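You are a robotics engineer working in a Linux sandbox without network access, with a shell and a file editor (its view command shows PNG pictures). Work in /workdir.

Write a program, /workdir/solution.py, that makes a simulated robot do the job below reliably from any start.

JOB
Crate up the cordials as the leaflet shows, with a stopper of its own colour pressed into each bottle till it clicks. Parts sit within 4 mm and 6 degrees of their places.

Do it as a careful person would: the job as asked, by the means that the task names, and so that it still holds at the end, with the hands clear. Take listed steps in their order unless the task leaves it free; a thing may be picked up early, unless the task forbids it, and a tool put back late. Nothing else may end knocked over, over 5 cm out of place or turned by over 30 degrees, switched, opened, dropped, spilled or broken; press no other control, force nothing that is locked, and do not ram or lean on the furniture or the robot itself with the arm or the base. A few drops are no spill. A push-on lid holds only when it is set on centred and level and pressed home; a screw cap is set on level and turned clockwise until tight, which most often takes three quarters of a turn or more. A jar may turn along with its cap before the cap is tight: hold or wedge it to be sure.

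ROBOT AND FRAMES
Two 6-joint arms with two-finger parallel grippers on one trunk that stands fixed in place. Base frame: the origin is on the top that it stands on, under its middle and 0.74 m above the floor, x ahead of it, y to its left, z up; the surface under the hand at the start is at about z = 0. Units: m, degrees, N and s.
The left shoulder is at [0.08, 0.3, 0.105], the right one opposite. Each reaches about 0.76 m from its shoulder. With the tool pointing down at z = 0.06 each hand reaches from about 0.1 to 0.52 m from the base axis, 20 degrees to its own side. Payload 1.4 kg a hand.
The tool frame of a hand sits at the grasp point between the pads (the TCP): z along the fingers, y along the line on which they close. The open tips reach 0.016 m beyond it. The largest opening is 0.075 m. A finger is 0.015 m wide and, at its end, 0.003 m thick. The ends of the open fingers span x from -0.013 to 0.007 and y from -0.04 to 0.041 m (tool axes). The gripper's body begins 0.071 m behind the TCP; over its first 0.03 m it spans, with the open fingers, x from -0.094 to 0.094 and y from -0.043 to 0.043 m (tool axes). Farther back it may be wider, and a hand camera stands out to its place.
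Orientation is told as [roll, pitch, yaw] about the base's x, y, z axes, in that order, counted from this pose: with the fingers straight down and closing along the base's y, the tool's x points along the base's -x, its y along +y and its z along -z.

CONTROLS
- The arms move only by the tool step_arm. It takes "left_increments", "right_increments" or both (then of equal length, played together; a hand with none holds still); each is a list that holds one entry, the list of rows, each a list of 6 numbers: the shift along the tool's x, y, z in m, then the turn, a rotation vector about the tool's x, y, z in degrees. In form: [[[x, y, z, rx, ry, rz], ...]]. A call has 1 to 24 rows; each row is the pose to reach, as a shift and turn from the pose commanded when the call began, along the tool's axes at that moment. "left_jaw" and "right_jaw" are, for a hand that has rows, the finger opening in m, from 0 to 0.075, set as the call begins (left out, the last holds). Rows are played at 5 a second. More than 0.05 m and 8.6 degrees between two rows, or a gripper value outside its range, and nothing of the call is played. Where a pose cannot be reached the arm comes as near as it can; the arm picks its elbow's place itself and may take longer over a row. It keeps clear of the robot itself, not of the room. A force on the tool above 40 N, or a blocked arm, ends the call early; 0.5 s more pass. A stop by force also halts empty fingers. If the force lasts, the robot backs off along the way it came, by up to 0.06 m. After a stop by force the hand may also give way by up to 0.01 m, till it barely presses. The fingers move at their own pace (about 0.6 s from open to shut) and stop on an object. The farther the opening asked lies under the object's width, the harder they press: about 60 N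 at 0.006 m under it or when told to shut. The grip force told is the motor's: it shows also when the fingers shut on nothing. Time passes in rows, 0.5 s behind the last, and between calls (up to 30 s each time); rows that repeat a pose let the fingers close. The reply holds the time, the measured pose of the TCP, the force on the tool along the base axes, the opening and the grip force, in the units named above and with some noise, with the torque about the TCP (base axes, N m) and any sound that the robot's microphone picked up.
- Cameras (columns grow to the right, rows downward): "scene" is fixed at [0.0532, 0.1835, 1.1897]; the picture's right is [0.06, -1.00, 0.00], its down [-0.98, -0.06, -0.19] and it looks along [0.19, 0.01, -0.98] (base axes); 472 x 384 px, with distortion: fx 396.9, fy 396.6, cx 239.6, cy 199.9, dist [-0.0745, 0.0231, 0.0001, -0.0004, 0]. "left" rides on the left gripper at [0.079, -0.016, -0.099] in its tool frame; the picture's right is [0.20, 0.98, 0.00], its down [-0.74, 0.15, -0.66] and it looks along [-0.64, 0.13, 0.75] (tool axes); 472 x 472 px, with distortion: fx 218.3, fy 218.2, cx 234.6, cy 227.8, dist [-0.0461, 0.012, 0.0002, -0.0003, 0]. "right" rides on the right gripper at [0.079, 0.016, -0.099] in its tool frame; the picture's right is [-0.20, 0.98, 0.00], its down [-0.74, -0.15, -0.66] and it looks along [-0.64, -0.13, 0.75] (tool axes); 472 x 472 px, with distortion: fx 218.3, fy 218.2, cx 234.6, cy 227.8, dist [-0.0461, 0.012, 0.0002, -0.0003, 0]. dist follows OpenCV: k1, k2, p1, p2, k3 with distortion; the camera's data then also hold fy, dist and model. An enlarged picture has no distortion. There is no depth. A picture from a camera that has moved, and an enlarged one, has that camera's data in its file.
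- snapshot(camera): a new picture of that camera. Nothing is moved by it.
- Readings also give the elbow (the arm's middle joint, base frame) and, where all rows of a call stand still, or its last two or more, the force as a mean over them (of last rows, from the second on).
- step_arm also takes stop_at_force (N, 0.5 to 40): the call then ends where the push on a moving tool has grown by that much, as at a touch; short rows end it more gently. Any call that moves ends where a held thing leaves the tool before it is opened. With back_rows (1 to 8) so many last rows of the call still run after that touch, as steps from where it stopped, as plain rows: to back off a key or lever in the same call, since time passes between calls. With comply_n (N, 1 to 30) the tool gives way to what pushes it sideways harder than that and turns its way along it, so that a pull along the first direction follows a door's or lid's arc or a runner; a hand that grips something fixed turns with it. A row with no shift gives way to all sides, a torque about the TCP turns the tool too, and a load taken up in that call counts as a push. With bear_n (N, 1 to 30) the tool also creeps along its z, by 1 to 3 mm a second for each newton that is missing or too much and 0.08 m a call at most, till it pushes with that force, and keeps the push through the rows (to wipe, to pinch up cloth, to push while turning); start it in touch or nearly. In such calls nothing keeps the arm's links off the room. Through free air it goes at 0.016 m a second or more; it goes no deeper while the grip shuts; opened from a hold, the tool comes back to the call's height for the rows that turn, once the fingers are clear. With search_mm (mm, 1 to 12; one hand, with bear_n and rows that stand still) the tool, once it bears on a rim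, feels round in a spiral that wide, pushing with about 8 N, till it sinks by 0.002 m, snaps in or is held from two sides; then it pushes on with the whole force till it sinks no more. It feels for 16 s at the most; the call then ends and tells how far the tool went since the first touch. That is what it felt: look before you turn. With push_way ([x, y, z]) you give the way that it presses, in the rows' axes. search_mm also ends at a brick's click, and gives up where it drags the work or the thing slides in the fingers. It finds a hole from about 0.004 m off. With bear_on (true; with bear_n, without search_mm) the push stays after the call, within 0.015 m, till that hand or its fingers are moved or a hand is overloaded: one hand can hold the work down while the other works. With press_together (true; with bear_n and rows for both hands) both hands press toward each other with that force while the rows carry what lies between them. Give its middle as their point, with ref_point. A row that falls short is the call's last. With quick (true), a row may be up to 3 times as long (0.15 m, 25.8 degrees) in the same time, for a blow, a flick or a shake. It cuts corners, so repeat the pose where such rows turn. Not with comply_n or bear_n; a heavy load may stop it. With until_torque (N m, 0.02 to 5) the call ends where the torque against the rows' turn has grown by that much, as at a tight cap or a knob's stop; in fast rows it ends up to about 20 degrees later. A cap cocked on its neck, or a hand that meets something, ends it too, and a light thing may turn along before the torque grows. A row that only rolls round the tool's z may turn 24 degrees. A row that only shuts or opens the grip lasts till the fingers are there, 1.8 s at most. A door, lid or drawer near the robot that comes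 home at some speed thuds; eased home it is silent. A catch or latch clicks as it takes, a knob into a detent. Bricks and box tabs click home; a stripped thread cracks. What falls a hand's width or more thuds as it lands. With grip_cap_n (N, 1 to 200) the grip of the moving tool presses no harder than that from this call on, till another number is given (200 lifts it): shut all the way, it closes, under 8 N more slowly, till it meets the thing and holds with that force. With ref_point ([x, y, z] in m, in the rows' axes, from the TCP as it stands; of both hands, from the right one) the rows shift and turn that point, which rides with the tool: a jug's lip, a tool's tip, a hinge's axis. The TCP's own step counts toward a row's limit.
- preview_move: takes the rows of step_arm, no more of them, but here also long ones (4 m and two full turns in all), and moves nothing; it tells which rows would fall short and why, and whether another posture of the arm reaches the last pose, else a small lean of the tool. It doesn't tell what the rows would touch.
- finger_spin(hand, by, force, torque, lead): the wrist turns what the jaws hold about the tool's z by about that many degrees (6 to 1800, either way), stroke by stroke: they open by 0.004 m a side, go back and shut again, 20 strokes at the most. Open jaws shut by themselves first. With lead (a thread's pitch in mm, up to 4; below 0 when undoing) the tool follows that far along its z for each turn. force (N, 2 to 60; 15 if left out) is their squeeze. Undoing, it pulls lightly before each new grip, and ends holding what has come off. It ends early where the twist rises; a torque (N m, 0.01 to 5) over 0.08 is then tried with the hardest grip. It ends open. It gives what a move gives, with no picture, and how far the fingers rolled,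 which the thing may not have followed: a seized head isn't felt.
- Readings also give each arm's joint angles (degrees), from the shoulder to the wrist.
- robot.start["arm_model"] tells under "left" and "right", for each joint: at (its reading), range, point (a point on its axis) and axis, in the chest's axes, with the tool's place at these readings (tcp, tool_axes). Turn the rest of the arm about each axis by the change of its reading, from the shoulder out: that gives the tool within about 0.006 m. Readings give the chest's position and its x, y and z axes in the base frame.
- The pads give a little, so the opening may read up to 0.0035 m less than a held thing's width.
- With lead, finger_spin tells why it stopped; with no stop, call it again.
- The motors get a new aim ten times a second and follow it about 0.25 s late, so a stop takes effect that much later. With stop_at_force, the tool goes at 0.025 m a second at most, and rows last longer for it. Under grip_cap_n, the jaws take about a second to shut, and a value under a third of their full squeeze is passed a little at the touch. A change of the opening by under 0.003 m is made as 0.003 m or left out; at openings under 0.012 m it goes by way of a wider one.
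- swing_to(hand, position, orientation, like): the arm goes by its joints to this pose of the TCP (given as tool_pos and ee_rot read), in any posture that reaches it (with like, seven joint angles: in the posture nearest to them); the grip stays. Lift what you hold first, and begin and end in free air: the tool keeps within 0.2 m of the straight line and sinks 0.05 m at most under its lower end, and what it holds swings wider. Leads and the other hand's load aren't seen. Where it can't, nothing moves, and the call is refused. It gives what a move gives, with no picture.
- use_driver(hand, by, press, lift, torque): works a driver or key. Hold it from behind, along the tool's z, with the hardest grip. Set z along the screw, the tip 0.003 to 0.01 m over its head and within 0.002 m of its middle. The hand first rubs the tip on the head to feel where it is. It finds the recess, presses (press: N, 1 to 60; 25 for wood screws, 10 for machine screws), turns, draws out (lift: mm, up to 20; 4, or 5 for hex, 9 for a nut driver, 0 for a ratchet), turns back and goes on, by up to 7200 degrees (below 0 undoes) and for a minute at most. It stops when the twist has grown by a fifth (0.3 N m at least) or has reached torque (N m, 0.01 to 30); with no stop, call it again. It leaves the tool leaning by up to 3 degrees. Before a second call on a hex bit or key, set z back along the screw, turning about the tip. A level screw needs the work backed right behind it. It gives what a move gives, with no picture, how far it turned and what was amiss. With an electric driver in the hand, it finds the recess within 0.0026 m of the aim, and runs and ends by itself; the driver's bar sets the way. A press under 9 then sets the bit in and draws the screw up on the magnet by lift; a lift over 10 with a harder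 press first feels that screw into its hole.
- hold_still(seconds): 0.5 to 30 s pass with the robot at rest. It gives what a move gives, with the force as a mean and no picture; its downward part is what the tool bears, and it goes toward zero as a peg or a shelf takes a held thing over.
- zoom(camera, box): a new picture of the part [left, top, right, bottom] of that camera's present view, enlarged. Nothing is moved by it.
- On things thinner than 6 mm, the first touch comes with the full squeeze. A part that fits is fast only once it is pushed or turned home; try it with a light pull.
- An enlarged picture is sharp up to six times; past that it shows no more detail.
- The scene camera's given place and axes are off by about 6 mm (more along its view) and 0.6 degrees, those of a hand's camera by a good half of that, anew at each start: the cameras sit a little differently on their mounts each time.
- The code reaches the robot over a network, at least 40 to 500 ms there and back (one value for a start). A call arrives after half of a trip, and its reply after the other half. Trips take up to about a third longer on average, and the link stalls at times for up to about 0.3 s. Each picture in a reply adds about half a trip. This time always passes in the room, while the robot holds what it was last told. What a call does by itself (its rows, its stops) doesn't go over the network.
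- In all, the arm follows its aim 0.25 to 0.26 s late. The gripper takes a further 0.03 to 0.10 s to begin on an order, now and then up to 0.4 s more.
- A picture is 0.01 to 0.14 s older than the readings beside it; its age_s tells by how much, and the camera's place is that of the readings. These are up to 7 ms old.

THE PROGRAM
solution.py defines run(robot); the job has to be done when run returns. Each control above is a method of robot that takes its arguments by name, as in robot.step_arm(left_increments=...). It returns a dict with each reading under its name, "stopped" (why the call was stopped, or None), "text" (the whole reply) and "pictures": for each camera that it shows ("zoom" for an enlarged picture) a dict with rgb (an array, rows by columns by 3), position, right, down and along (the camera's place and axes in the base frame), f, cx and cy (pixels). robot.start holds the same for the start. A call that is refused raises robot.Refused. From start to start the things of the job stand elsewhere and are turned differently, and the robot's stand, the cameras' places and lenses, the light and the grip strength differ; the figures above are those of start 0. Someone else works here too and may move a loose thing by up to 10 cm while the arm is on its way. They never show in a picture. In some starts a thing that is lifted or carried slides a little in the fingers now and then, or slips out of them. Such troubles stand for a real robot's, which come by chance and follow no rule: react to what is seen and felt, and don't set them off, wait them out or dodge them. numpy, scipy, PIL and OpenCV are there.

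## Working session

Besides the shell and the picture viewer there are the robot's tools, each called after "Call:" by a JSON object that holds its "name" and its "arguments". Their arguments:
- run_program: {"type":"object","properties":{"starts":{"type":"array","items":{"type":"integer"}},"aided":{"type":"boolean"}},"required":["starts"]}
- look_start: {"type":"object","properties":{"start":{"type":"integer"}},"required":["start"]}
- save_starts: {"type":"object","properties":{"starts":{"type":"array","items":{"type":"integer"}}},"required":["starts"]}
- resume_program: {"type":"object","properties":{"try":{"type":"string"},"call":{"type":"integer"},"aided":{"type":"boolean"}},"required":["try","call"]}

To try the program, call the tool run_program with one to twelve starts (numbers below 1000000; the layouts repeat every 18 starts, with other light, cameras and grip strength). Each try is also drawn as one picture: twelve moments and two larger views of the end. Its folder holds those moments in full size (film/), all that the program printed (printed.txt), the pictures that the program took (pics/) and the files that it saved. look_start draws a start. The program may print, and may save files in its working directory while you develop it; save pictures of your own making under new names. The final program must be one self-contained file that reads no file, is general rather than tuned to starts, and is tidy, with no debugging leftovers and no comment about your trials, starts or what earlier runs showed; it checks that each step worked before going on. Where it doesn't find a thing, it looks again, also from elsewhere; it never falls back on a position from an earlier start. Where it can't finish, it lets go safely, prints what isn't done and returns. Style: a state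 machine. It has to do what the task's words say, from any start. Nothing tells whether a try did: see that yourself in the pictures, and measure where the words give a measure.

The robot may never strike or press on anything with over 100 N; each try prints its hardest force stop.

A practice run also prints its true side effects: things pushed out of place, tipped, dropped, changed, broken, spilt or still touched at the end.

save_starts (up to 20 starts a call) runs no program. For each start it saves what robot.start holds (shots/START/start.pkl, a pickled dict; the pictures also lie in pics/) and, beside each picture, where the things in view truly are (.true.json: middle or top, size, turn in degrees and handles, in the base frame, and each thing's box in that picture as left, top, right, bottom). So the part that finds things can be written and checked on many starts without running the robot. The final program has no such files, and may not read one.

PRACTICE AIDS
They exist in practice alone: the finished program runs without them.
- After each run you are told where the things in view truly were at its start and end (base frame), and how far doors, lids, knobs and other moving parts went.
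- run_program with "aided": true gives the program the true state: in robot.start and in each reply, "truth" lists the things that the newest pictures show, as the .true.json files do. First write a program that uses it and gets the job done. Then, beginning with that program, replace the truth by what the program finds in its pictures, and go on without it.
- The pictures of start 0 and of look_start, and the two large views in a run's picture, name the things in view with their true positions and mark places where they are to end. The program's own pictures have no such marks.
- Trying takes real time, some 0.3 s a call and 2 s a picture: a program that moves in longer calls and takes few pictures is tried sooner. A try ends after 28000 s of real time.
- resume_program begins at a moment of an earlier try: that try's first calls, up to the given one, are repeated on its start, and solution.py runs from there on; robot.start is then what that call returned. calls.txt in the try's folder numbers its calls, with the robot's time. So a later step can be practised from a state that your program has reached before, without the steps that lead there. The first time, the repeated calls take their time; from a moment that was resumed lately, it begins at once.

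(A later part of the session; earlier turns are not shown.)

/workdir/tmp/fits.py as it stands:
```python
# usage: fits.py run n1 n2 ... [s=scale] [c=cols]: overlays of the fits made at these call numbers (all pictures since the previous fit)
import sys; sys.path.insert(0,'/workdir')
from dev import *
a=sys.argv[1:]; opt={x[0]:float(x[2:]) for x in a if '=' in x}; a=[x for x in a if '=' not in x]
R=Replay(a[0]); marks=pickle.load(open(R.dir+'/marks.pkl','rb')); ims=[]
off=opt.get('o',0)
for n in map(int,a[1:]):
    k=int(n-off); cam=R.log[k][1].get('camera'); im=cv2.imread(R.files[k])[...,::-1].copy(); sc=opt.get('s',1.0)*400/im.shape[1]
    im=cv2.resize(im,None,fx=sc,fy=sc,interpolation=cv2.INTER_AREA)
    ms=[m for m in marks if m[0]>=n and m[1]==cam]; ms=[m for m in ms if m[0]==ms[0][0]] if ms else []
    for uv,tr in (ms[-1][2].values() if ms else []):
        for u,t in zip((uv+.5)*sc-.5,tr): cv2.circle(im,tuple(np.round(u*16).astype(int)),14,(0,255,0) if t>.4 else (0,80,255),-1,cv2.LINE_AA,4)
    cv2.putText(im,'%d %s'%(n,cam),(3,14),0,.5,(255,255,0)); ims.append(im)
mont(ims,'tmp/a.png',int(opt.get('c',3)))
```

```bash
cd /workdir && ./py tmp/fits.py 021_start55 415 419 427 s=1 c=3; cat src/vision.py
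```

```text
from belief import *

# ---------------------------------------------------------------- fitting the belief to a picture


class View:
    """A picture, with the function that gives its camera's pose."""

    def __init__(self, picture, camera):
        self.rgb, self.camera = picture["rgb"], camera
        self.focal = np.array([picture["f"], picture.get("fy", picture["f"])])
        self.centre = np.array([picture["cx"], picture["cy"]])
        self.bulge = picture["dist"][:2] if picture.get("dist") is not None else (0, 0)
        self.size = np.array(self.rgb.shape[1::-1])

    @cached_property
    def log(self):
        return np.log(self.rgb.astype(np.float32) + 20)

    @cached_property
    def black(self):
        """Where the picture shows the robot's own black parts."""
        red, green, blue = np.moveaxis(cv2.blur(self.rgb, (3, 3)), -1, 0)
        return cv2.erode(np.uint8((green < 75) & (green > 0.75 * red) & (blue > 0.9 * red)), np.ones((5, 5)))

    def clear(self, Y, border=0):
        """Which points in the camera's frame are in the picture, and not behind black parts of the robot."""
        uv = self.project(Y)
        u, v = np.clip(uv + 0.5, 0, self.size - 1).astype(int).T
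        return (Y[:, 2] > 0.025) & self.shows(uv, border) & (self.rgb is None or self.black[v, u] == 0)

    def project(self, Y):
        """Pixels of points in the camera's frame."""
        xy = Y[..., :2] / np.maximum(Y[..., 2:], 1e-3)
        r2 = np.minimum((xy ** 2).sum(-1, keepdims=True), 3)
        return xy * (1 + self.bulge[0] * r2 + self.bulge[1] * r2 * r2) * self.focal + self.centre

    def pixels(self, X):
        return self.project(apply(inv(self.camera()[0]), X))

    def rays(self, uv):
        """Directions in the base frame through these pixels."""
        xy = bent = (uv - self.centre) / self.focal
        for _ in range(4):
            r2 = (xy ** 2).sum(-1, keepdims=True)
            xy = bent / (1 + self.bulge[0] * r2 + self.bulge[1] * r2 * r2)
        return np.c_[xy, np.ones(len(xy))] @ self.camera()[0][:3, :3].T

    def shows(self, uv, border=0):
        return ((uv >= border) & (uv <= self.size - 1 - border)).all(-1)


def behind_balls(eye, X, balls):
    """Which points are hidden from the eye by any of the balls (x, y, z, radius)."""
    centres, radii = balls[:, :3] - eye, balls[:, 3]
    apart = norm(centres) > radii + 0.005
    centres, radii = centres[apart], radii[apart]
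    depth = norm(X - eye)
    along = np.clip(unit(X - eye) @ centres.T, 0, depth[:, None])
    gaps = (centres ** 2).sum(1) - 2 * along * (unit(X - eye) @ centres.T) + along ** 2
    return (gaps < radii ** 2).any(1)


def hidden(eye, X, things, balls, owner=None):
    covered = behind_balls(eye, X, balls)
    rays = unit(X - eye)
    for thing in things:
        to_middle = thing.middle - eye
        near = ~covered & (to_middle @ to_middle - (rays @ to_middle) ** 2 < (thing.shape.radius + 0.005) ** 2)
        if near.any():
            back = inv(thing.pose)
            margin = -0.0007 if thing is owner else 0.001
            covered[near] = thing.shape.hides(apply(back, eye), apply(back, X[near]), margin)
    return covered


class Outline:
    """The samples of one thing's edges that a view should show."""
    SPACING = 8

    def __init__(self, view, thing, things, balls):
        self.view, self.thing = view, thing
        C, T = view.camera()[0], thing.pose
        self.scale = view.focal[0] / max(norm(thing.middle - C[:3, 3]), 0.05)
        edges = thing.shape.edges(apply(inv(T), C[:3, 3]), self.SPACING / self.scale)
        self.samples = np.concatenate(edges + [np.zeros((0, 12))])
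        self.edge = np.repeat(np.arange(len(edges)), [len(e) for e in edges])
        X = apply(T, self.samples[:, :3])
        seen = view.clear(apply(inv(C), X), 5)
        if seen.any():
            seen[seen] = ~hidden(C[:3, 3], X[seen], things, balls, thing)
        self.samples, self.edge = self.samples[seen], self.edge[seen]

    def linearise(self, C, camera_jacobian):
        """Finds pixels and normals, and how they shift with the thing's own small motion against the camera."""
        T, jacobian = self.thing.frame()
        self.from_errors = adjoint(inv(T)) @ (jacobian - camera_jacobian)
        M, X = inv(C) @ T, self.samples[:, :3]
        Y = apply(M, X)
        self.uv = self.view.project(Y)
        G = (self.view.project(Y[:, None] + 1e-5 * M[:3, :3].T) - self.uv[:, None]) / 1e-5
        tangent = unit(np.einsum("nji,nj->ni", G, self.samples[:, 3:6]))
        self.normal = np.c_[-tangent[:, 1], tangent[:, 0]]
        g = np.einsum("nji,ni->nj", G, self.normal)
        flip = np.where((g * self.samples[:, 6:9]).sum(1) < 0, -1, 1)[:, None]
        self.normal, g = self.normal * flip, g * flip
        self.slopes = np.c_[g, np.cross(X, g)]

    def strengths(self, reach):
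        """How well the picture shows each sample's edge at every half pixel along its normal."""
        offsets, beside = np.arange(-reach - 5, reach + 5.1, 0.5), np.array([-2.5, -0.8, 0.8, 2.5])
        tangent = self.normal[:, ::-1] * [1, -1]
        uv = self.uv[:, None, None] + offsets[:, None, None] * self.normal[:, None, None]
        uv = (uv + beside[:, None] * tangent[:, None, None]).astype(np.float32).reshape(len(self.uv), -1, 2)
        colour = cv2.remap(self.view.log, uv, None, cv2.INTER_LINEAR, borderMode=cv2.BORDER_REPLICATE)
        colour = colour.reshape(len(uv), len(offsets), len(beside), 3).mean(2)
        fine = 2 * ndimage.gaussian_filter1d(colour, 1.6, axis=1, order=1)
        sharp = fine - 2 * ndimage.gaussian_filter1d(colour.mean(2, keepdims=True), 6, axis=1, order=1)
        change = self.samples[:, None, 9:]
        signed = np.minimum((fine * change).sum(-1), (sharp * change).sum(-1))
        unsigned = 0.7 * norm(sharp) * ((fine * sharp).sum(-1) > 0)
        return np.where(change.any(-1), np.maximum(signed, 0), unsigned)[:, 10:-10]

    def match(self, window):
        """Finds the edge near each sample: its offset in pixels and how far it can be trusted."""
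        strength, window = self.strengths(5), window * (1 + 0.00025 * min(self.scale, 5000))
        offsets = np.arange(-4.5, 4.6, 0.5)
        before, at, after = strength[:, :-2], strength[:, 1:-1], strength[:, 2:]
        merit = np.sqrt(at) * np.exp(-0.5 * (offsets / window) ** 2) * ((at > before) & (at >= after))
        pick = np.arange(len(at)), merit.argmax(1)
        a, b, c = before[pick], at[pick] * (merit[pick] > 0), after[pick]
        self.offset = offsets[pick[1]] + np.clip(0.25 * (a - c) / np.minimum(a - 2 * b + c, -1e-9), -0.25, 0.25)
        self.trust = b * b / (b * b + 0.02 ** 2) / (1 + (self.offset / window) ** 2) ** 2

    def information(self):
        """Normal equations of the matches. The samples of one edge share a bias, so they count for less."""
        shared = 0.25 ** 2 + (0.00012 * self.scale) ** 2
        weight = self.trust / (0.35 ** 2 + shared * np.bincount(self.edge, self.trust)[self.edge])
        return self.slopes.T @ (self.slopes * weight[:, None]), self.slopes.T @ (weight * self.offset)

    @property
    def support(self):
        return self.trust.mean() if len(self.edge) else 0.0


def stacked(outlines, view):
    C, jacobian = view.camera()
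    for outline in outlines:
        outline.linearise(C, jacobian)
    return np.concatenate([outline.from_errors for outline in outlines])


def coarse_change(belief, view, outlines, rng):
    """Searches the likely errors for those that bring the most samples on to edges."""
    A = stacked(outlines, view)
    variances, axes = np.linalg.eigh(A @ belief.covariance @ A.T)
    sigmas = np.sqrt(np.maximum(variances, 1e-14))
    shifts = np.concatenate([o.slopes @ (axes * sigmas)[6 * k:6 * k + 6] for k, o in enumerate(outlines)])
    effects, ways = np.linalg.eigh(shifts.T @ shifts / len(shifts))
    ways = ways[:, effects > 0.4 ** 2][:, -9:]
    if not ways.size:
        return np.zeros(Belief.SIZE)
    shifts = shifts @ ways
    extent, count = np.sqrt((shifts ** 2).sum(1).mean()), ways.shape[1]
    reach = int(np.clip(3.5 * extent, 6, 70))
    strength = np.concatenate([o.strengths(reach) for o in outlines])
    strength = strength / (strength + 0.05)
    rows = np.arange(len(shifts)) * strength.shape[1]
    tries = np.r_[np.zeros((1, count)), rng.normal(size=(min(2500, int(300 * extent) + 200), count)) * 1.2]
    for blur in [b for b in (8, 5.6, 4, 2.8, 2, 1.4, 1, 0.7) if b < max(extent * 0.6, 1.1)]:
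        soft = ndimage.gaussian_filter1d(strength, 2 * blur, axis=1, mode="constant").ravel()
        places = np.clip(((tries @ shifts.T + reach) * 2 + 0.5).astype(int), 0, strength.shape[1] - 1)
        best = tries[np.argsort(0.001 * (tries ** 2).sum(1) - soft[places + rows].mean(1))[:40]]
        scatter = np.linalg.cholesky(np.linalg.inv(2 * np.eye(count) + 4 * shifts.T @ shifts / len(rows) / blur ** 2))
        tries = np.r_[best, best[(40 * rng.random(500) ** 2).astype(int)] + rng.normal(size=(500, count)) @ scatter.T]
    return belief.covariance @ A.T @ (axes / sigmas) @ ways @ best[0]


def fit_view(belief, view, wanted, things, balls, rng, search=True):
    """Corrects the belief so that the wanted things match the view. Returns their outlines, with their support."""
    def outlines_now():
        covering = balls()
        return [o for o in (Outline(view, t, things, covering) for t in wanted) if len(o.edge) >= 6]

    before, change = belief.values(), np.zeros(Belief.SIZE)
    outlines = outlines_now()
    if outlines and search:
        change = coarse_change(belief, view, outlines, rng)
        belief.shift(before, change)
        outlines = outlines_now()
    used, gain = outlines, None
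    for window in (2, 1.5, 1.2, 1) if outlines else ():
        stacked(outlines, view)
        for outline in outlines:
            outline.match(window)
        used = [o for o in outlines if o.support > (0.25 if window < 1.3 else 0.1)]
        if not used:
            break
        A = np.concatenate([o.from_errors for o in used])
        H, g = np.zeros((len(A), len(A))), np.zeros(len(A))
        for k, outline in enumerate(used):
            H[6 * k:6 * k + 6, 6 * k:6 * k + 6], g[6 * k:6 * k + 6] = outline.information()
        PA = belief.covariance @ A.T
        gain = np.linalg.solve((np.eye(len(A)) + H @ A @ PA).T, PA.T).T
        change = gain @ (g + H @ A @ change)
        belief.shift(before, change)
    if used:
        covariance = belief.covariance - gain @ H @ PA.T
        belief.covariance = (covariance + covariance.T) / 2
    else:
        belief.shift(before, np.zeros(Belief.SIZE))
    return outlines
```

View /workdir/tmp/a.png

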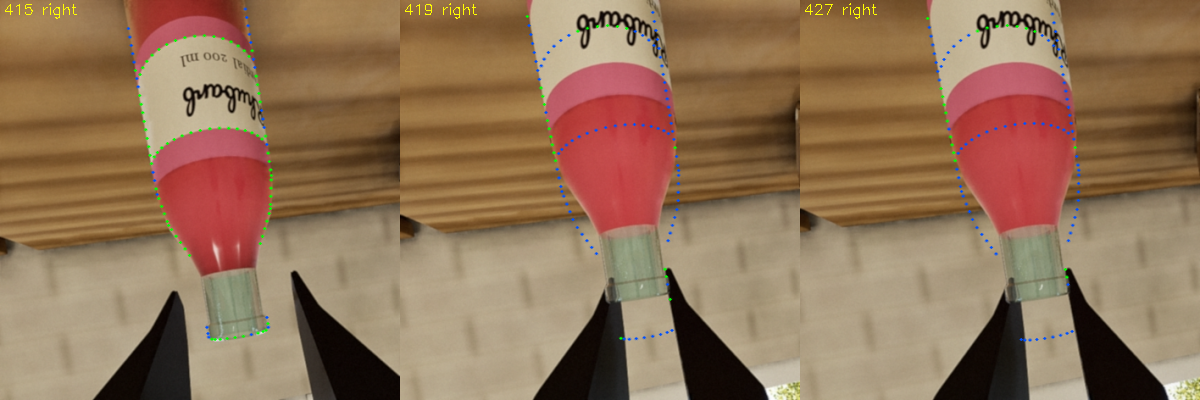

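```bash
cd /workdir && for r in 58 59 61 64; do echo "== $r"; grep "STOPPED\|TROUBLE\|TEXT .*reach" runs/021_start$r/log.txt | cut -c1-150; done; n=$(grep "not arrived" runs/021_start58/log.txt | head -1 | awk '{print $1}'); ./lg 021_start58 $((n-8)) $((n+6)) | grep -v "fit scene 0\|fit right 0\|fit left 0" | cut -c1-170
```

```text
== 58
  88  174s TROUBLE the left arm has not arrived
 283  459s TROUBLE the plum bottle is not seen in the fingers
 294  482s TROUBLE the plum bottle is far off its target
 622 1005s TEXT left hand out of reach, approached as far as the arm can: row 4 (row 4: the arm would meet the robot's body; short by 0.006 m and 0.0 
 623 1005s TROUBLE the left arm was stopped
 629 1019s TEXT left hand out of reach, approached as far as the arm can: row 10 (row 10: the arm would meet the other arm; short by 0.009 m and 0.0 d
 630 1020s TROUBLE the left arm was stopped
 638 1045s TEXT right hand out of reach, approached as far as the arm can: row 10 (row 10: the arm would meet the robot's body; short by 0.004 m and 0
 639 1046s TROUBLE the right arm was stopped
== 59
 484  831s STOPPED stopped in row 9 (right hand): the held thing left the tool; the commanded pose is now the measured one
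 485  832s TROUBLE the right arm was stopped
== 61
 203  385s TROUBLE the short divider is not between the fingers
 458  824s STOPPED stopped in row 11 (left hand): the held thing left the tool; the commanded pose is now the measured one
 459  824s TROUBLE the left arm was stopped
 605 1085s TROUBLE the rhubarb stopper is not where it was
== 64
 488  834s STOPPED stopped in row 13 (left hand): the arm was blocked; the commanded pose is now the measured one
 489  834s TROUBLE the left arm was stopped
 493  845s STOPPED stopped in row 24 (left hand): the arm was blocked; the commanded pose is now the measured one
 494  845s TROUBLE the left arm was stopped
 658 1145s TROUBLE the plum stopper is not where it was
 81 glide r miss [-2.6 -1.3 -0. ] push 0.0 F [-1. 1. -2.] jaw 27.8 tilt 0.7
 81 VERIFY
 84 fit right crate n232 s0.82 err[-2.3 -5.2 0. ] tilt 0.0/0
 84 fit left crate n189 s0.76 err[-2. -5.2 -0.1] tilt 0.1/0
 84 fit scene crate n123 s0.84 err[-2.1 -5.1 -0.1] tilt 0.1/0
 84 CHOOSE
 84 APPROACH long divider [494.7 114.4 54.6] left lean 52 [ 0. 0. 80.] price 3.1 to [ 396.9 -124.1 7.9]
 86 go right [ 59. -36. 21. -15. -44. -73.] miss [1.6 1.2 0.1]
 88 TROUBLE the left arm has not arrived
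 88 RECOVER
 89 CHOOSE
 89 APPROACH long divider [494.7 114.4 54.6] left lean 52 [ 0. 0. 80.] price 4.6 to [ 396.9 -124.1 7.9]
 90 go left [-11. 39. -52. -0. -50. -72.] miss [ 12.7 -2.7 -11.9]
 93 go left [-11. 32. -17. -27. -50. -72.] miss [-0.5 0.3 -0.6]
 93 REACH
```

```bash
cd /workdir; ls; wc -l src/*.py; cat src/job.py
```

```text
build.py
dev.py
lg
log.txt
mont.py
pics
py
runs
shots
solution.py
src
src_019
start0
tmp
   198 src/belief.py
   134 src/geom.py
   437 src/job.py
   112 src/kin.py
    33 src/kin0.py
    17 src/lab.py
   297 src/look.py
   181 src/plan.py
   215 src/rig.py
   282 src/shapes.py
   141 src/space.py
   331 src/survey.py
   212 src/vision.py
  2590 total
from plan import *

# ---------------------------------------------------------------- the job


class Place(Spot):
    """Where a part belongs, and the part once it is there."""

    def __init__(self, kind, flavour, local, bearer, entries):
        super().__init__(local, bearer, entries)
        self.kind, self.flavour, self.thing, self.reseats = kind, flavour, None, 0
        self.name = f"{flavour} {kind}" if flavour else kind

    def seats(self, thing):
        """Whether a thing is seen to sit in this place."""
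        T, leeway = inv(self.pose) @ thing.pose, 1 + 0.3 * self.reseats
        shift = apply(T, UP * thing.shape.height / 2) - UP * thing.shape.height / 2
        return norm(shift[:2]) < 0.004 * leeway and shift[2] < 0.003 * leeway and tilt_of(T) < 5 * DEG


class Job:
    """The state machine: each state does one step, checks it, and returns the next state."""
    MOST_TROUBLES, MOST_LEGS = 9, 80
    MOST_PUSH = {"long divider": 9, "short divider": 9, "bottle": 5, "stopper": 5}
    SNAP_PUSHES = (20, 28, 36, 44, 52)

    def __init__(self, robot):
        self.rig = Rig(robot)
        self.survey, self.pilot = Survey(self.rig), Pilot(self.rig)
        self.lookout = Lookout(self.rig, self.pilot, self.survey)
        self.crate, self.crate_home = self.survey.crate, None
        self.stages, self.leg, self.legs, self.troubles = [], None, 0, 0

    def run(self):
        state = self.prepare
        while state:
            try:
                state = state()
            except Trouble as trouble:
                print(f"Trouble: {trouble}.")
                self.troubles += 1
                state = self.recover if self.troubles < self.MOST_TROUBLES else self.give_up

    # -- getting to know the table

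    def prepare(self):
        for arm in self.rig.arms.values():
            self.pilot.rise(arm)
        return self.search

    def search(self):
        crate_sought = not self.crate.found
        self.lookout.hunt()
        if crate_sought and self.crate.found:
            self.crate_home = self.crate.pose
            self.stages = self.stages or self.lay_out()
        missing = [thing.name for thing in self.survey.missing() if thing.kind != "stopper"]
        if missing:
            raise Trouble("not found: " + ", ".join(missing))
        if self.leg and self.leg.arm.load:
            self.aim_leg()
            self.post_other_arm(self.leg.arm.joints)
            return self.carry
        return self.choose

    def lay_out(self):
        """The places in the leaflet's order. The row that is farther from the nearer arm is the back row."""
        crate = self.crate
        foot = min((arm.foot.value[:3, 3] for arm in self.rig.arms.values()), key=lambda p: norm(p - crate.middle))
        far_x, far_y = np.where(apply(inv(crate.pose), foot)[:2] > 0, -1, 1)
        wall, slot = Crate.height - Crate.floor, Divider.height - Divider.slot_end
        stages = [[Place("long divider", None, pose(UP * Crate.floor), crate, (wall,))],
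                  [Place("short divider", None, flat_pose(side * Crate.row, 0, np.pi / 2, Crate.floor), crate,
                         (Divider.height, wall, slot)) for side in (far_x, -far_x)]]
        for row in (far_y, -far_y):
            stages.append([Place("bottle", ("apple", "rhubarb", "plum")[k * row],
                                 pose((k * Crate.pitch, row * Crate.row, Crate.floor)), crate, (Divider.height, wall))
                           for k in (far_x, 0, -far_x)])
        return stages + [[Place("stopper", cell.flavour, pose(UP * 0.1505), None, (Stopper.plug,))
                          for cell in stages[2] + stages[3]]]

    def places(self):
        return [place for stage in self.stages for place in stage]

    # -- choosing the next move

    def candidates(self, place):
        """The parts that may go into a place: one that is there already, else all of its kind that are left."""
        used = [other.thing for other in self.places()]
        things = [thing for thing in self.rig.known() if thing.name == place.name and thing not in used]
        return [thing for thing in things if norm((thing.pose - place.pose)[:3, 3]) < 0.025] or things

    def best_legs(self, place):
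        """Legs for this place and for the next one of its kind, with the parts shared out in the cheapest way."""
        places = [place] + [other for other in self.places() if other.name == place.name and other is not place and not other.thing]
        planners = [Planner(self.rig, thing) for thing in self.candidates(place)]
        legs = [[planner.first_leg(goal) for goal in places[:len(planners)]] for planner in planners]
        choices = [[row[0]] + other[1:] for row, other in zip(legs, legs[::-1])]
        return min(choices, key=lambda choice: (choice[0] is None, sum(leg.price if leg else 30 for leg in choice)), default=[None])

    def packed_bottles(self):
        """Stand-ins for the bottles as they will be in the crate."""
        return [(Bottle(cell.flavour), cell.pose) for cell in self.stages[2] + self.stages[3]]

    def hemmed_stoppers(self):
        """The stoppers beside the crate, with the price of taking each now and once the bottles are in."""
        for stopper in self.survey.stoppers:
            if stopper.known and stopper.bearer is None and norm(stopper.middle - self.crate.middle) < 0.2:
                planners = Planner(self.rig, stopper), Planner(self.rig, stopper, self.packed_bottles())
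                yield stopper, *(min(planner.table(spot_of(stopper)).min(), 30) for planner in planners)

    def rescue_leg(self):
        """A leg that takes a stopper out into the open, before the bottles would bar the way to it."""
        for stopper, now, later in self.hemmed_stoppers():
            if later > now + 4:
                planner, packed = Planner(self.rig, stopper), Planner(self.rig, stopper, self.packed_bottles())
                spots = planner.free_spots(12, stopper.shape.rests[:1])
                spots.sort(key=lambda spot: spot.price + packed.table(spot).min() + planner.table(spot).min())
                return next(filter(None, map(planner.first_leg, spots[:3])), None)
        return None

    def crate_leg(self):
        """A short pull on the crate that brings the dividers' places and the stoppers within easy reach."""
        crate, now = self.crate, self.crate.pose
        places = {place.name: place for place in self.stages[0] + self.stages[1] if not place.thing}.values()

        def price(T):
            crate.place.value = T
            prices = [leg.price if leg else 30 for place in places for leg in self.best_legs(place)]
            prices += [min(early + 4, later) for _, early, later in self.hemmed_stoppers()]
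            crate.place.value = now
            return sum(max(price - 3, 0) for price in prices)

        least, best, planner = price(now) - 2.5, None, Planner(self.rig, crate)
        shifts = np.r_[np.zeros((1, 3)), circle(0.037, 0, np.radians([180, 135, -135, 90, -90, 0])),
                       circle(0.024, 0, np.radians([0, 90, 180, 270]))]
        for T in [pose(shift) @ self.crate_home @ turn(2, yaw * DEG) for yaw in (0, 12, -12, 23, -23) for shift in shifts]:
            way = [now @ twist(untwist(inv(now) @ T) * share) for share in (0.35, 0.7, 1)]
            if least > 0 and min(map(planner.room, way)) > min(0.012, planner.room(now) - 0.002):
                cost = price(T)
                leg = planner.first_leg(Spot(T)) if cost < least else None
                if leg and cost + max(leg.price - 4, 0) < least:
                    least, best = cost + max(leg.price - 4, 0) - 0.3, leg
        return best

    def choose(self):
        for cell, mouth in zip(self.stages[2] + self.stages[3], self.stages[4]):
            mouth.bearer = cell.thing
        wanting = next(filter(None, ([place for place in stage if not place.thing] for stage in self.stages)), None)
        if self.leg and self.leg.failures:
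            self.leg.thing.failed_ways.append((self.leg.arm, self.leg.hold))
        self.leg, self.legs = None, self.legs + 1
        if not wanting:
            return self.inspect
        if self.legs > self.MOST_LEGS:
            return self.give_up
        if "divider" in wanting[0].kind:
            self.leg = self.crate_leg()
        if wanting[0].kind != "stopper":
            self.leg = self.leg or self.rescue_leg()
        for place in sorted(wanting, key=lambda place: place.reseats * place.in_neck):
            self.leg = self.leg or self.best_legs(place)[0]
        if not self.leg:
            for thing in self.candidates(wanting[0]):
                if thing.bearer is None:
                    self.survey.lose(thing)
            raise Trouble(f"no way to bring a {wanting[0].name} to its place")
        return self.approach

    # -- taking a thing

    def taking_pose(self, height=0.0):
        return lifted(self.leg.thing.pose @ self.leg.taking @ self.leg.hold.tool, height)

    def setting_pose(self, height=0.0):
        leg = self.leg
        tool = inv(leg.thing.place.value) if leg.arm.load else leg.hold.tool
        return lifted(leg.target.pose @ leg.setting @ leg.slant @ tool, height)

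    def target_points(self):
        target, reach = self.leg.target, 0.02 if self.leg.thing.kind == "stopper" else 0.04
        return apply(target.pose, corners((-reach, reach), (-reach, reach), target.rise + np.array([-reach, reach]) / 2))

    def post_other_arm(self, *postures):
        """Has the other arm watch the target, clear of these postures and of the way on from the last of them."""
        leg, arm = self.leg, self.leg.arm
        goal = arm.posture_for(self.setting_pose(leg.target.rise))
        busy = np.r_[postures, np.linspace(postures[-1], goal, 5)]
        self.lookout.stand_by(self.rig.other(arm), busy, self.target_points(), sample_points(leg.thing))

    def approach(self):
        leg, arm = self.leg, self.leg.arm
        hover = arm.posture_for(self.taking_pose(HOVER))
        over = self.pilot.overhead(arm, hover)
        self.post_other_arm(arm.joints, over, hover)
        self.pilot.fly(arm, over, leg.hold.opening)
        if not self.lookout.all_in_place(("scene", arm.hand)):
            return self.search
        if self.has_moved():
            return self.choose
        self.pilot.go(arm, hover)
        return self.reach

    def has_moved(self):
        """Whether the thing is no longer as the leg was planned for."""
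        change = untwist(inv(self.leg.planned) @ self.leg.thing.pose)
        return norm(change[:3]) > 0.012 or norm(change[3:]) > 12 * DEG

    def reach(self):
        """From just above the thing, makes sure of it and puts the fingers round it."""
        arm, thing = self.leg.arm, self.leg.thing
        if sum(self.lookout.look([thing], (arm.hand, "scene"), thorough=True)[thing]) <= 0:
            self.survey.lose(thing.root)
            raise Trouble(f"the {thing.name} is not where it was")
        if self.has_moved():
            return self.choose
        arm.settle(self.taking_pose(HOVER), tolerance=0.002)
        arm.glide(self.taking_pose(), 0.008)
        if sum(self.lookout.look([thing], (arm.hand,))[thing]) < 0 or norm(arm.miss(self.taking_pose(), UP * 0)) > 0.015:
            raise Trouble(f"the {thing.name} is not between the fingers")
        arm.settle(self.taking_pose(), tolerance=0.001)
        if norm(arm.miss(self.taking_pose(), UP * 0)) > 0.006:
            raise Trouble(f"the fingers do not get round the {thing.name}")
        return self.grasp

    def grasp(self):
        leg, arm, thing, hold = self.leg, self.leg.arm, self.leg.thing, self.leg.hold
        pads = pose(apply(inv(hold.tool), hold.point))
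        off = untwist(inv(arm.pose @ pads) @ self.taking_pose() @ pads) * [1, 0, 1, 0, 1, 0]
        arm.grip(0.0)
        if abs(arm.jaw - hold.width + 0.001) > min(0.005, 0.45 * hold.width):
            raise Trouble(f"the fingers did not close on the {thing.name}")
        thing.put(arm.pose @ pads @ twist(off) @ inv(pads) @ inv(hold.tool),
                  spread([0.0015, 0.0003, 0.0015], np.radians([0.7, 2, 0.7])), arm, arm.pose @ pads)
        arm.load, arm.held_width, self.rig.heard = thing, arm.jaw, ""
        if leg.source.in_neck and leg.source.bearer is leg.target.bearer and tilt_of(thing.pose) < 10 * DEG:
            leg.setting = turn(2, yaw_of(inv(leg.target.pose) @ thing.pose))
            return self.lower
        return self.draw if thing is self.crate else self.lift

    def draw(self):
        """Draws the crate over the table."""
        arm, rim = self.leg.arm, apply(self.crate.place.value, corners((-0.09, 0.09), (0,), (Crate.height,)))
        for _ in range(3):
            arm.glide(self.setting_pose(), 0.006)
            self.lookout.look([self.crate], (arm.hand, "scene"))
            if norm(arm.miss(self.setting_pose(), rim)).max() < 0.004:
                break
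        self.leg.target = Spot(flat_pose(*self.crate.pose[:2, 3], yaw_of(self.crate.pose)))
        return self.release

    def lift(self):
        """Lifts the held thing clear of the spot that it is at, and checks how it is held."""
        leg, arm, thing = self.leg, self.leg.arm, self.leg.thing
        spot = min((leg.source, leg.target), key=lambda spot: norm((spot.pose - thing.pose)[:2, 3]))
        lack = (spot.pose - thing.pose)[2, 3] + spot.rise + 0.006
        arm.glide(lifted(arm.pose, np.clip(lack, 0.002, 0.1)), 0.008, push=0, learn=0)
        if sum(self.lookout.look([thing], (arm.hand, "scene"))[thing]) < 0:
            raise Trouble(f"the {thing.name} is not seen in the fingers")
        return self.carry if self.lookout.all_in_place(("scene",)) and self.crate.found else self.search

    # -- setting a thing down

    def aim_leg(self):
        """Aims the held thing at its target or, where that has proved too hard, at any spot that takes it."""
        leg, planner = self.leg, Planner(self.rig, self.leg.thing)
        if leg.failures >= 3 or not planner.redirect(leg, [leg.target]):
            leg.failures = max(leg.failures, 3)
            if not planner.redirect(leg, [leg.source] + planner.free_spots(24, leg.thing.shape.rests[:2])):
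                raise Trouble(f"the {leg.thing.name} can't be set down as it is held")

    def carry(self):
        leg, arm = self.leg, self.leg.arm
        self.aim_leg()
        postures = self.pilot.space(arm).solve(self.setting_pose(leg.target.rise + np.array([0.012, 0.006, 0])))
        self.pilot.go(arm, postures[np.isnan(postures[:, 0]).argmin()])
        return self.align

    def key_points(self):
        """The points of the held thing that have to be in line, in the tool's frame."""
        half = getattr(self.leg.thing.shape, "half", 0.0)
        return apply(self.leg.thing.place.value, [(-half, 0, 0), (half, 0, 0)])

    def height(self):
        """How far the held thing is above its target."""
        return self.leg.arm.miss(self.setting_pose(), self.key_points())[:, 2].mean()

    def align(self):
        """Measures the held thing against its target, and corrects till it is right above it."""
        leg, arm, bearer = self.leg, self.leg.arm, self.leg.target.bearer
        if not self.lookout.all_in_place(("scene",) if bearer else ("scene", arm.hand)):
            return self.search
        for _ in range(4):
            X = np.r_[sample_points(leg.thing), self.target_points()]
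            verdicts = self.lookout.look([leg.thing] + [bearer] * bool(bearer), (arm.hand, OTHER[arm.hand], "scene"), X)
            if bearer and sum(verdicts[bearer]) + sum(verdicts[bearer.root]) < 0:
                self.survey.lose(bearer.root)
                return self.search
            miss = arm.miss(self.setting_pose(leg.target.rise), self.key_points())
            if norm(miss[:, :2]).max() > 0.025:
                raise Trouble(f"the {leg.thing.name} is far off its target")
            arm.settle(self.setting_pose(leg.target.rise), self.key_points())
            if norm(miss).max() < 0.003:
                break
        return self.lower

    def lower(self):
        """Lowers the held thing step by step. Where it is held up, it is by turns pushed a little and aimed anew."""
        leg, arm, points = self.leg, self.leg.arm, self.key_points()
        wanted = lowest = self.height()
        tries, aside = 0, np.eye(4)
        for _ in range(45):
            height, off = self.height(), norm(arm.miss(aside @ self.setting_pose(), points)[:, :2].mean(0))
            lowest, tries = (height, 0) if height < lowest - 0.005 else (lowest, tries)
            if tries > 6 or height < -0.008:
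                break
            if height - wanted < 0.005:
                wanted = min(wanted, height + 0.002)
                entry = max(entry for entry in (*leg.target.entries, 0.0, -1.0) if entry - 0.004 < wanted)
                wanted = max(wanted - 0.024, min(entry + 0.003, wanted - 0.005)) if entry >= 0 else wanted - 0.005
                arm.glide(aside @ self.setting_pose(wanted), 0.006, learn=0.5 * (wanted > leg.target.entries[0]), push=0)
            elif height < 0.007:
                arm.glide(self.setting_pose(height - 0.002), learn=0, push=5)
                return self.press if leg.target.in_neck and leg.finishes else self.release
            elif arm.push == 0 and off < 0.0025:
                wanted = height - 0.007
                arm.glide(aside @ self.setting_pose(wanted), 0.006, learn=0, push=min(1 + 1.5 * tries, self.MOST_PUSH[leg.thing.kind]))
            else:
                wanted, tries = height + 0.005, tries + 1
                aside = pose(circle(0.002 * (tries > 1), 0, np.array([2.4 * tries]))[0])
                arm.glide(aside @ self.setting_pose(wanted), learn=0, push=0)
                arm.settle(aside @ self.setting_pose(wanted), points, 0.001)
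                wanted = self.height()
        raise Trouble(f"the {leg.thing.name} does not go into its place")

    def press(self):
        """Presses a stopper harder and harder till it snaps in."""
        arm = self.leg.arm
        try:
            for push in self.SNAP_PUSHES:
                if not self.rig.heard:
                    arm.pulse(self.setting_pose(self.height()), push)
        except Trouble:
            if arm.lost_load:
                raise
        return self.release

    def release(self):
        leg, arm, thing = self.leg, self.leg.arm, self.leg.thing
        arm.let_go(leg.hold.opening)
        thing.bearer = leg.target.bearer
        self.survey.suppose(thing, leg.target.pose @ leg.setting, 0.6)
        arm.glide(lifted(arm.pose, HOVER), 0.01, learn=0)
        return self.verify

    def verify(self):
        arm, thing, target = self.leg.arm, self.leg.thing, self.leg.target
        if sum(self.lookout.look([thing], (arm.hand, OTHER[arm.hand], "scene"), thorough=True)[thing]) < 0:
            self.survey.lose(thing)
            raise Trouble(f"the {thing.name} is not seen where it was set down")
        if isinstance(target, Place) and self.leg.finishes:
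            if not (self.rig.heard if target.in_neck else target.seats(thing)):
                target.reseats += 1
                raise Trouble(f"the {thing.name} " + ("did not click" if target.in_neck else "does not sit right"))
            thing.seat(target.local[2, 3])
            target.thing, self.troubles = thing, 0
        return self.choose

    # -- when a step has failed

    def recover(self):
        """Goes on with what is still held, else frees the hand."""
        leg = self.leg
        if leg is None:
            return self.search
        arm, leg.failures = leg.arm, leg.failures + 1
        if arm.load and not arm.lost_load and arm.load is not self.crate:
            return self.lift
        dropped = arm.load
        if dropped:
            self.survey.lose(dropped)
        arm.let_go(max(leg.hold.opening, arm.jaw))
        self.pilot.climb(arm)
        if dropped:
            return self.trace
        return self.search if self.survey.missing() else self.choose

    def trace(self):
        """Looks whether what has slipped out came down on the leg's target or source."""
        leg, thing = self.leg, self.leg.thing
        for spot, turned in ((leg.target, leg.setting), (leg.source, leg.taking)):
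            if spot.bearer:
                thing.bearer = spot.bearer
                self.survey.suppose(thing, spot.pose @ turned, 1)
                if sum(self.lookout.look([thing], CAMERAS)[thing]) > 0:
                    return self.choose
                thing.bearer, thing.found = None, False
        return self.search

    # -- the end

    def withdraw(self):
        for arm in self.rig.arms.values():
            self.pilot.fly(arm, HOME + np.eye(6)[0] * SIDE[arm.hand] * 15 * DEG)

    def inspect(self):
        self.withdraw()
        verdicts = self.lookout.look([place.thing for place in self.places()], CAMERAS)
        for place in self.places():
            if sum(verdicts[place.thing]) < 0:
                place.thing = None
        return self.report

    def give_up(self):
        """Sets down what is held right where it is, and takes the hands away."""
        try:
            for arm in self.rig.arms.values():
                wanted = arm.pose
                while arm.load and not arm.lost_load and (arm.pose - wanted)[2, 3] < 0.007:
                    wanted = lifted(wanted, -0.005)
                    arm.glide(wanted, learn=0, push=0)
                if arm.load:
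                    self.survey.lose(arm.load)
                    arm.let_go(self.leg.hold.opening)
                    self.pilot.rise(arm)
            self.withdraw()
        except Trouble as trouble:
            print(f"Trouble: {trouble}.")
        return self.report

    def report(self):
        undone = [place.name for place in self.places() if not place.thing] if self.stages else ["everything"]
        print("Not done: " + ", ".join(undone) + "." if undone else "The crate is packed and all bottles are stoppered.")


def run(robot):
    Job(robot).run()
```

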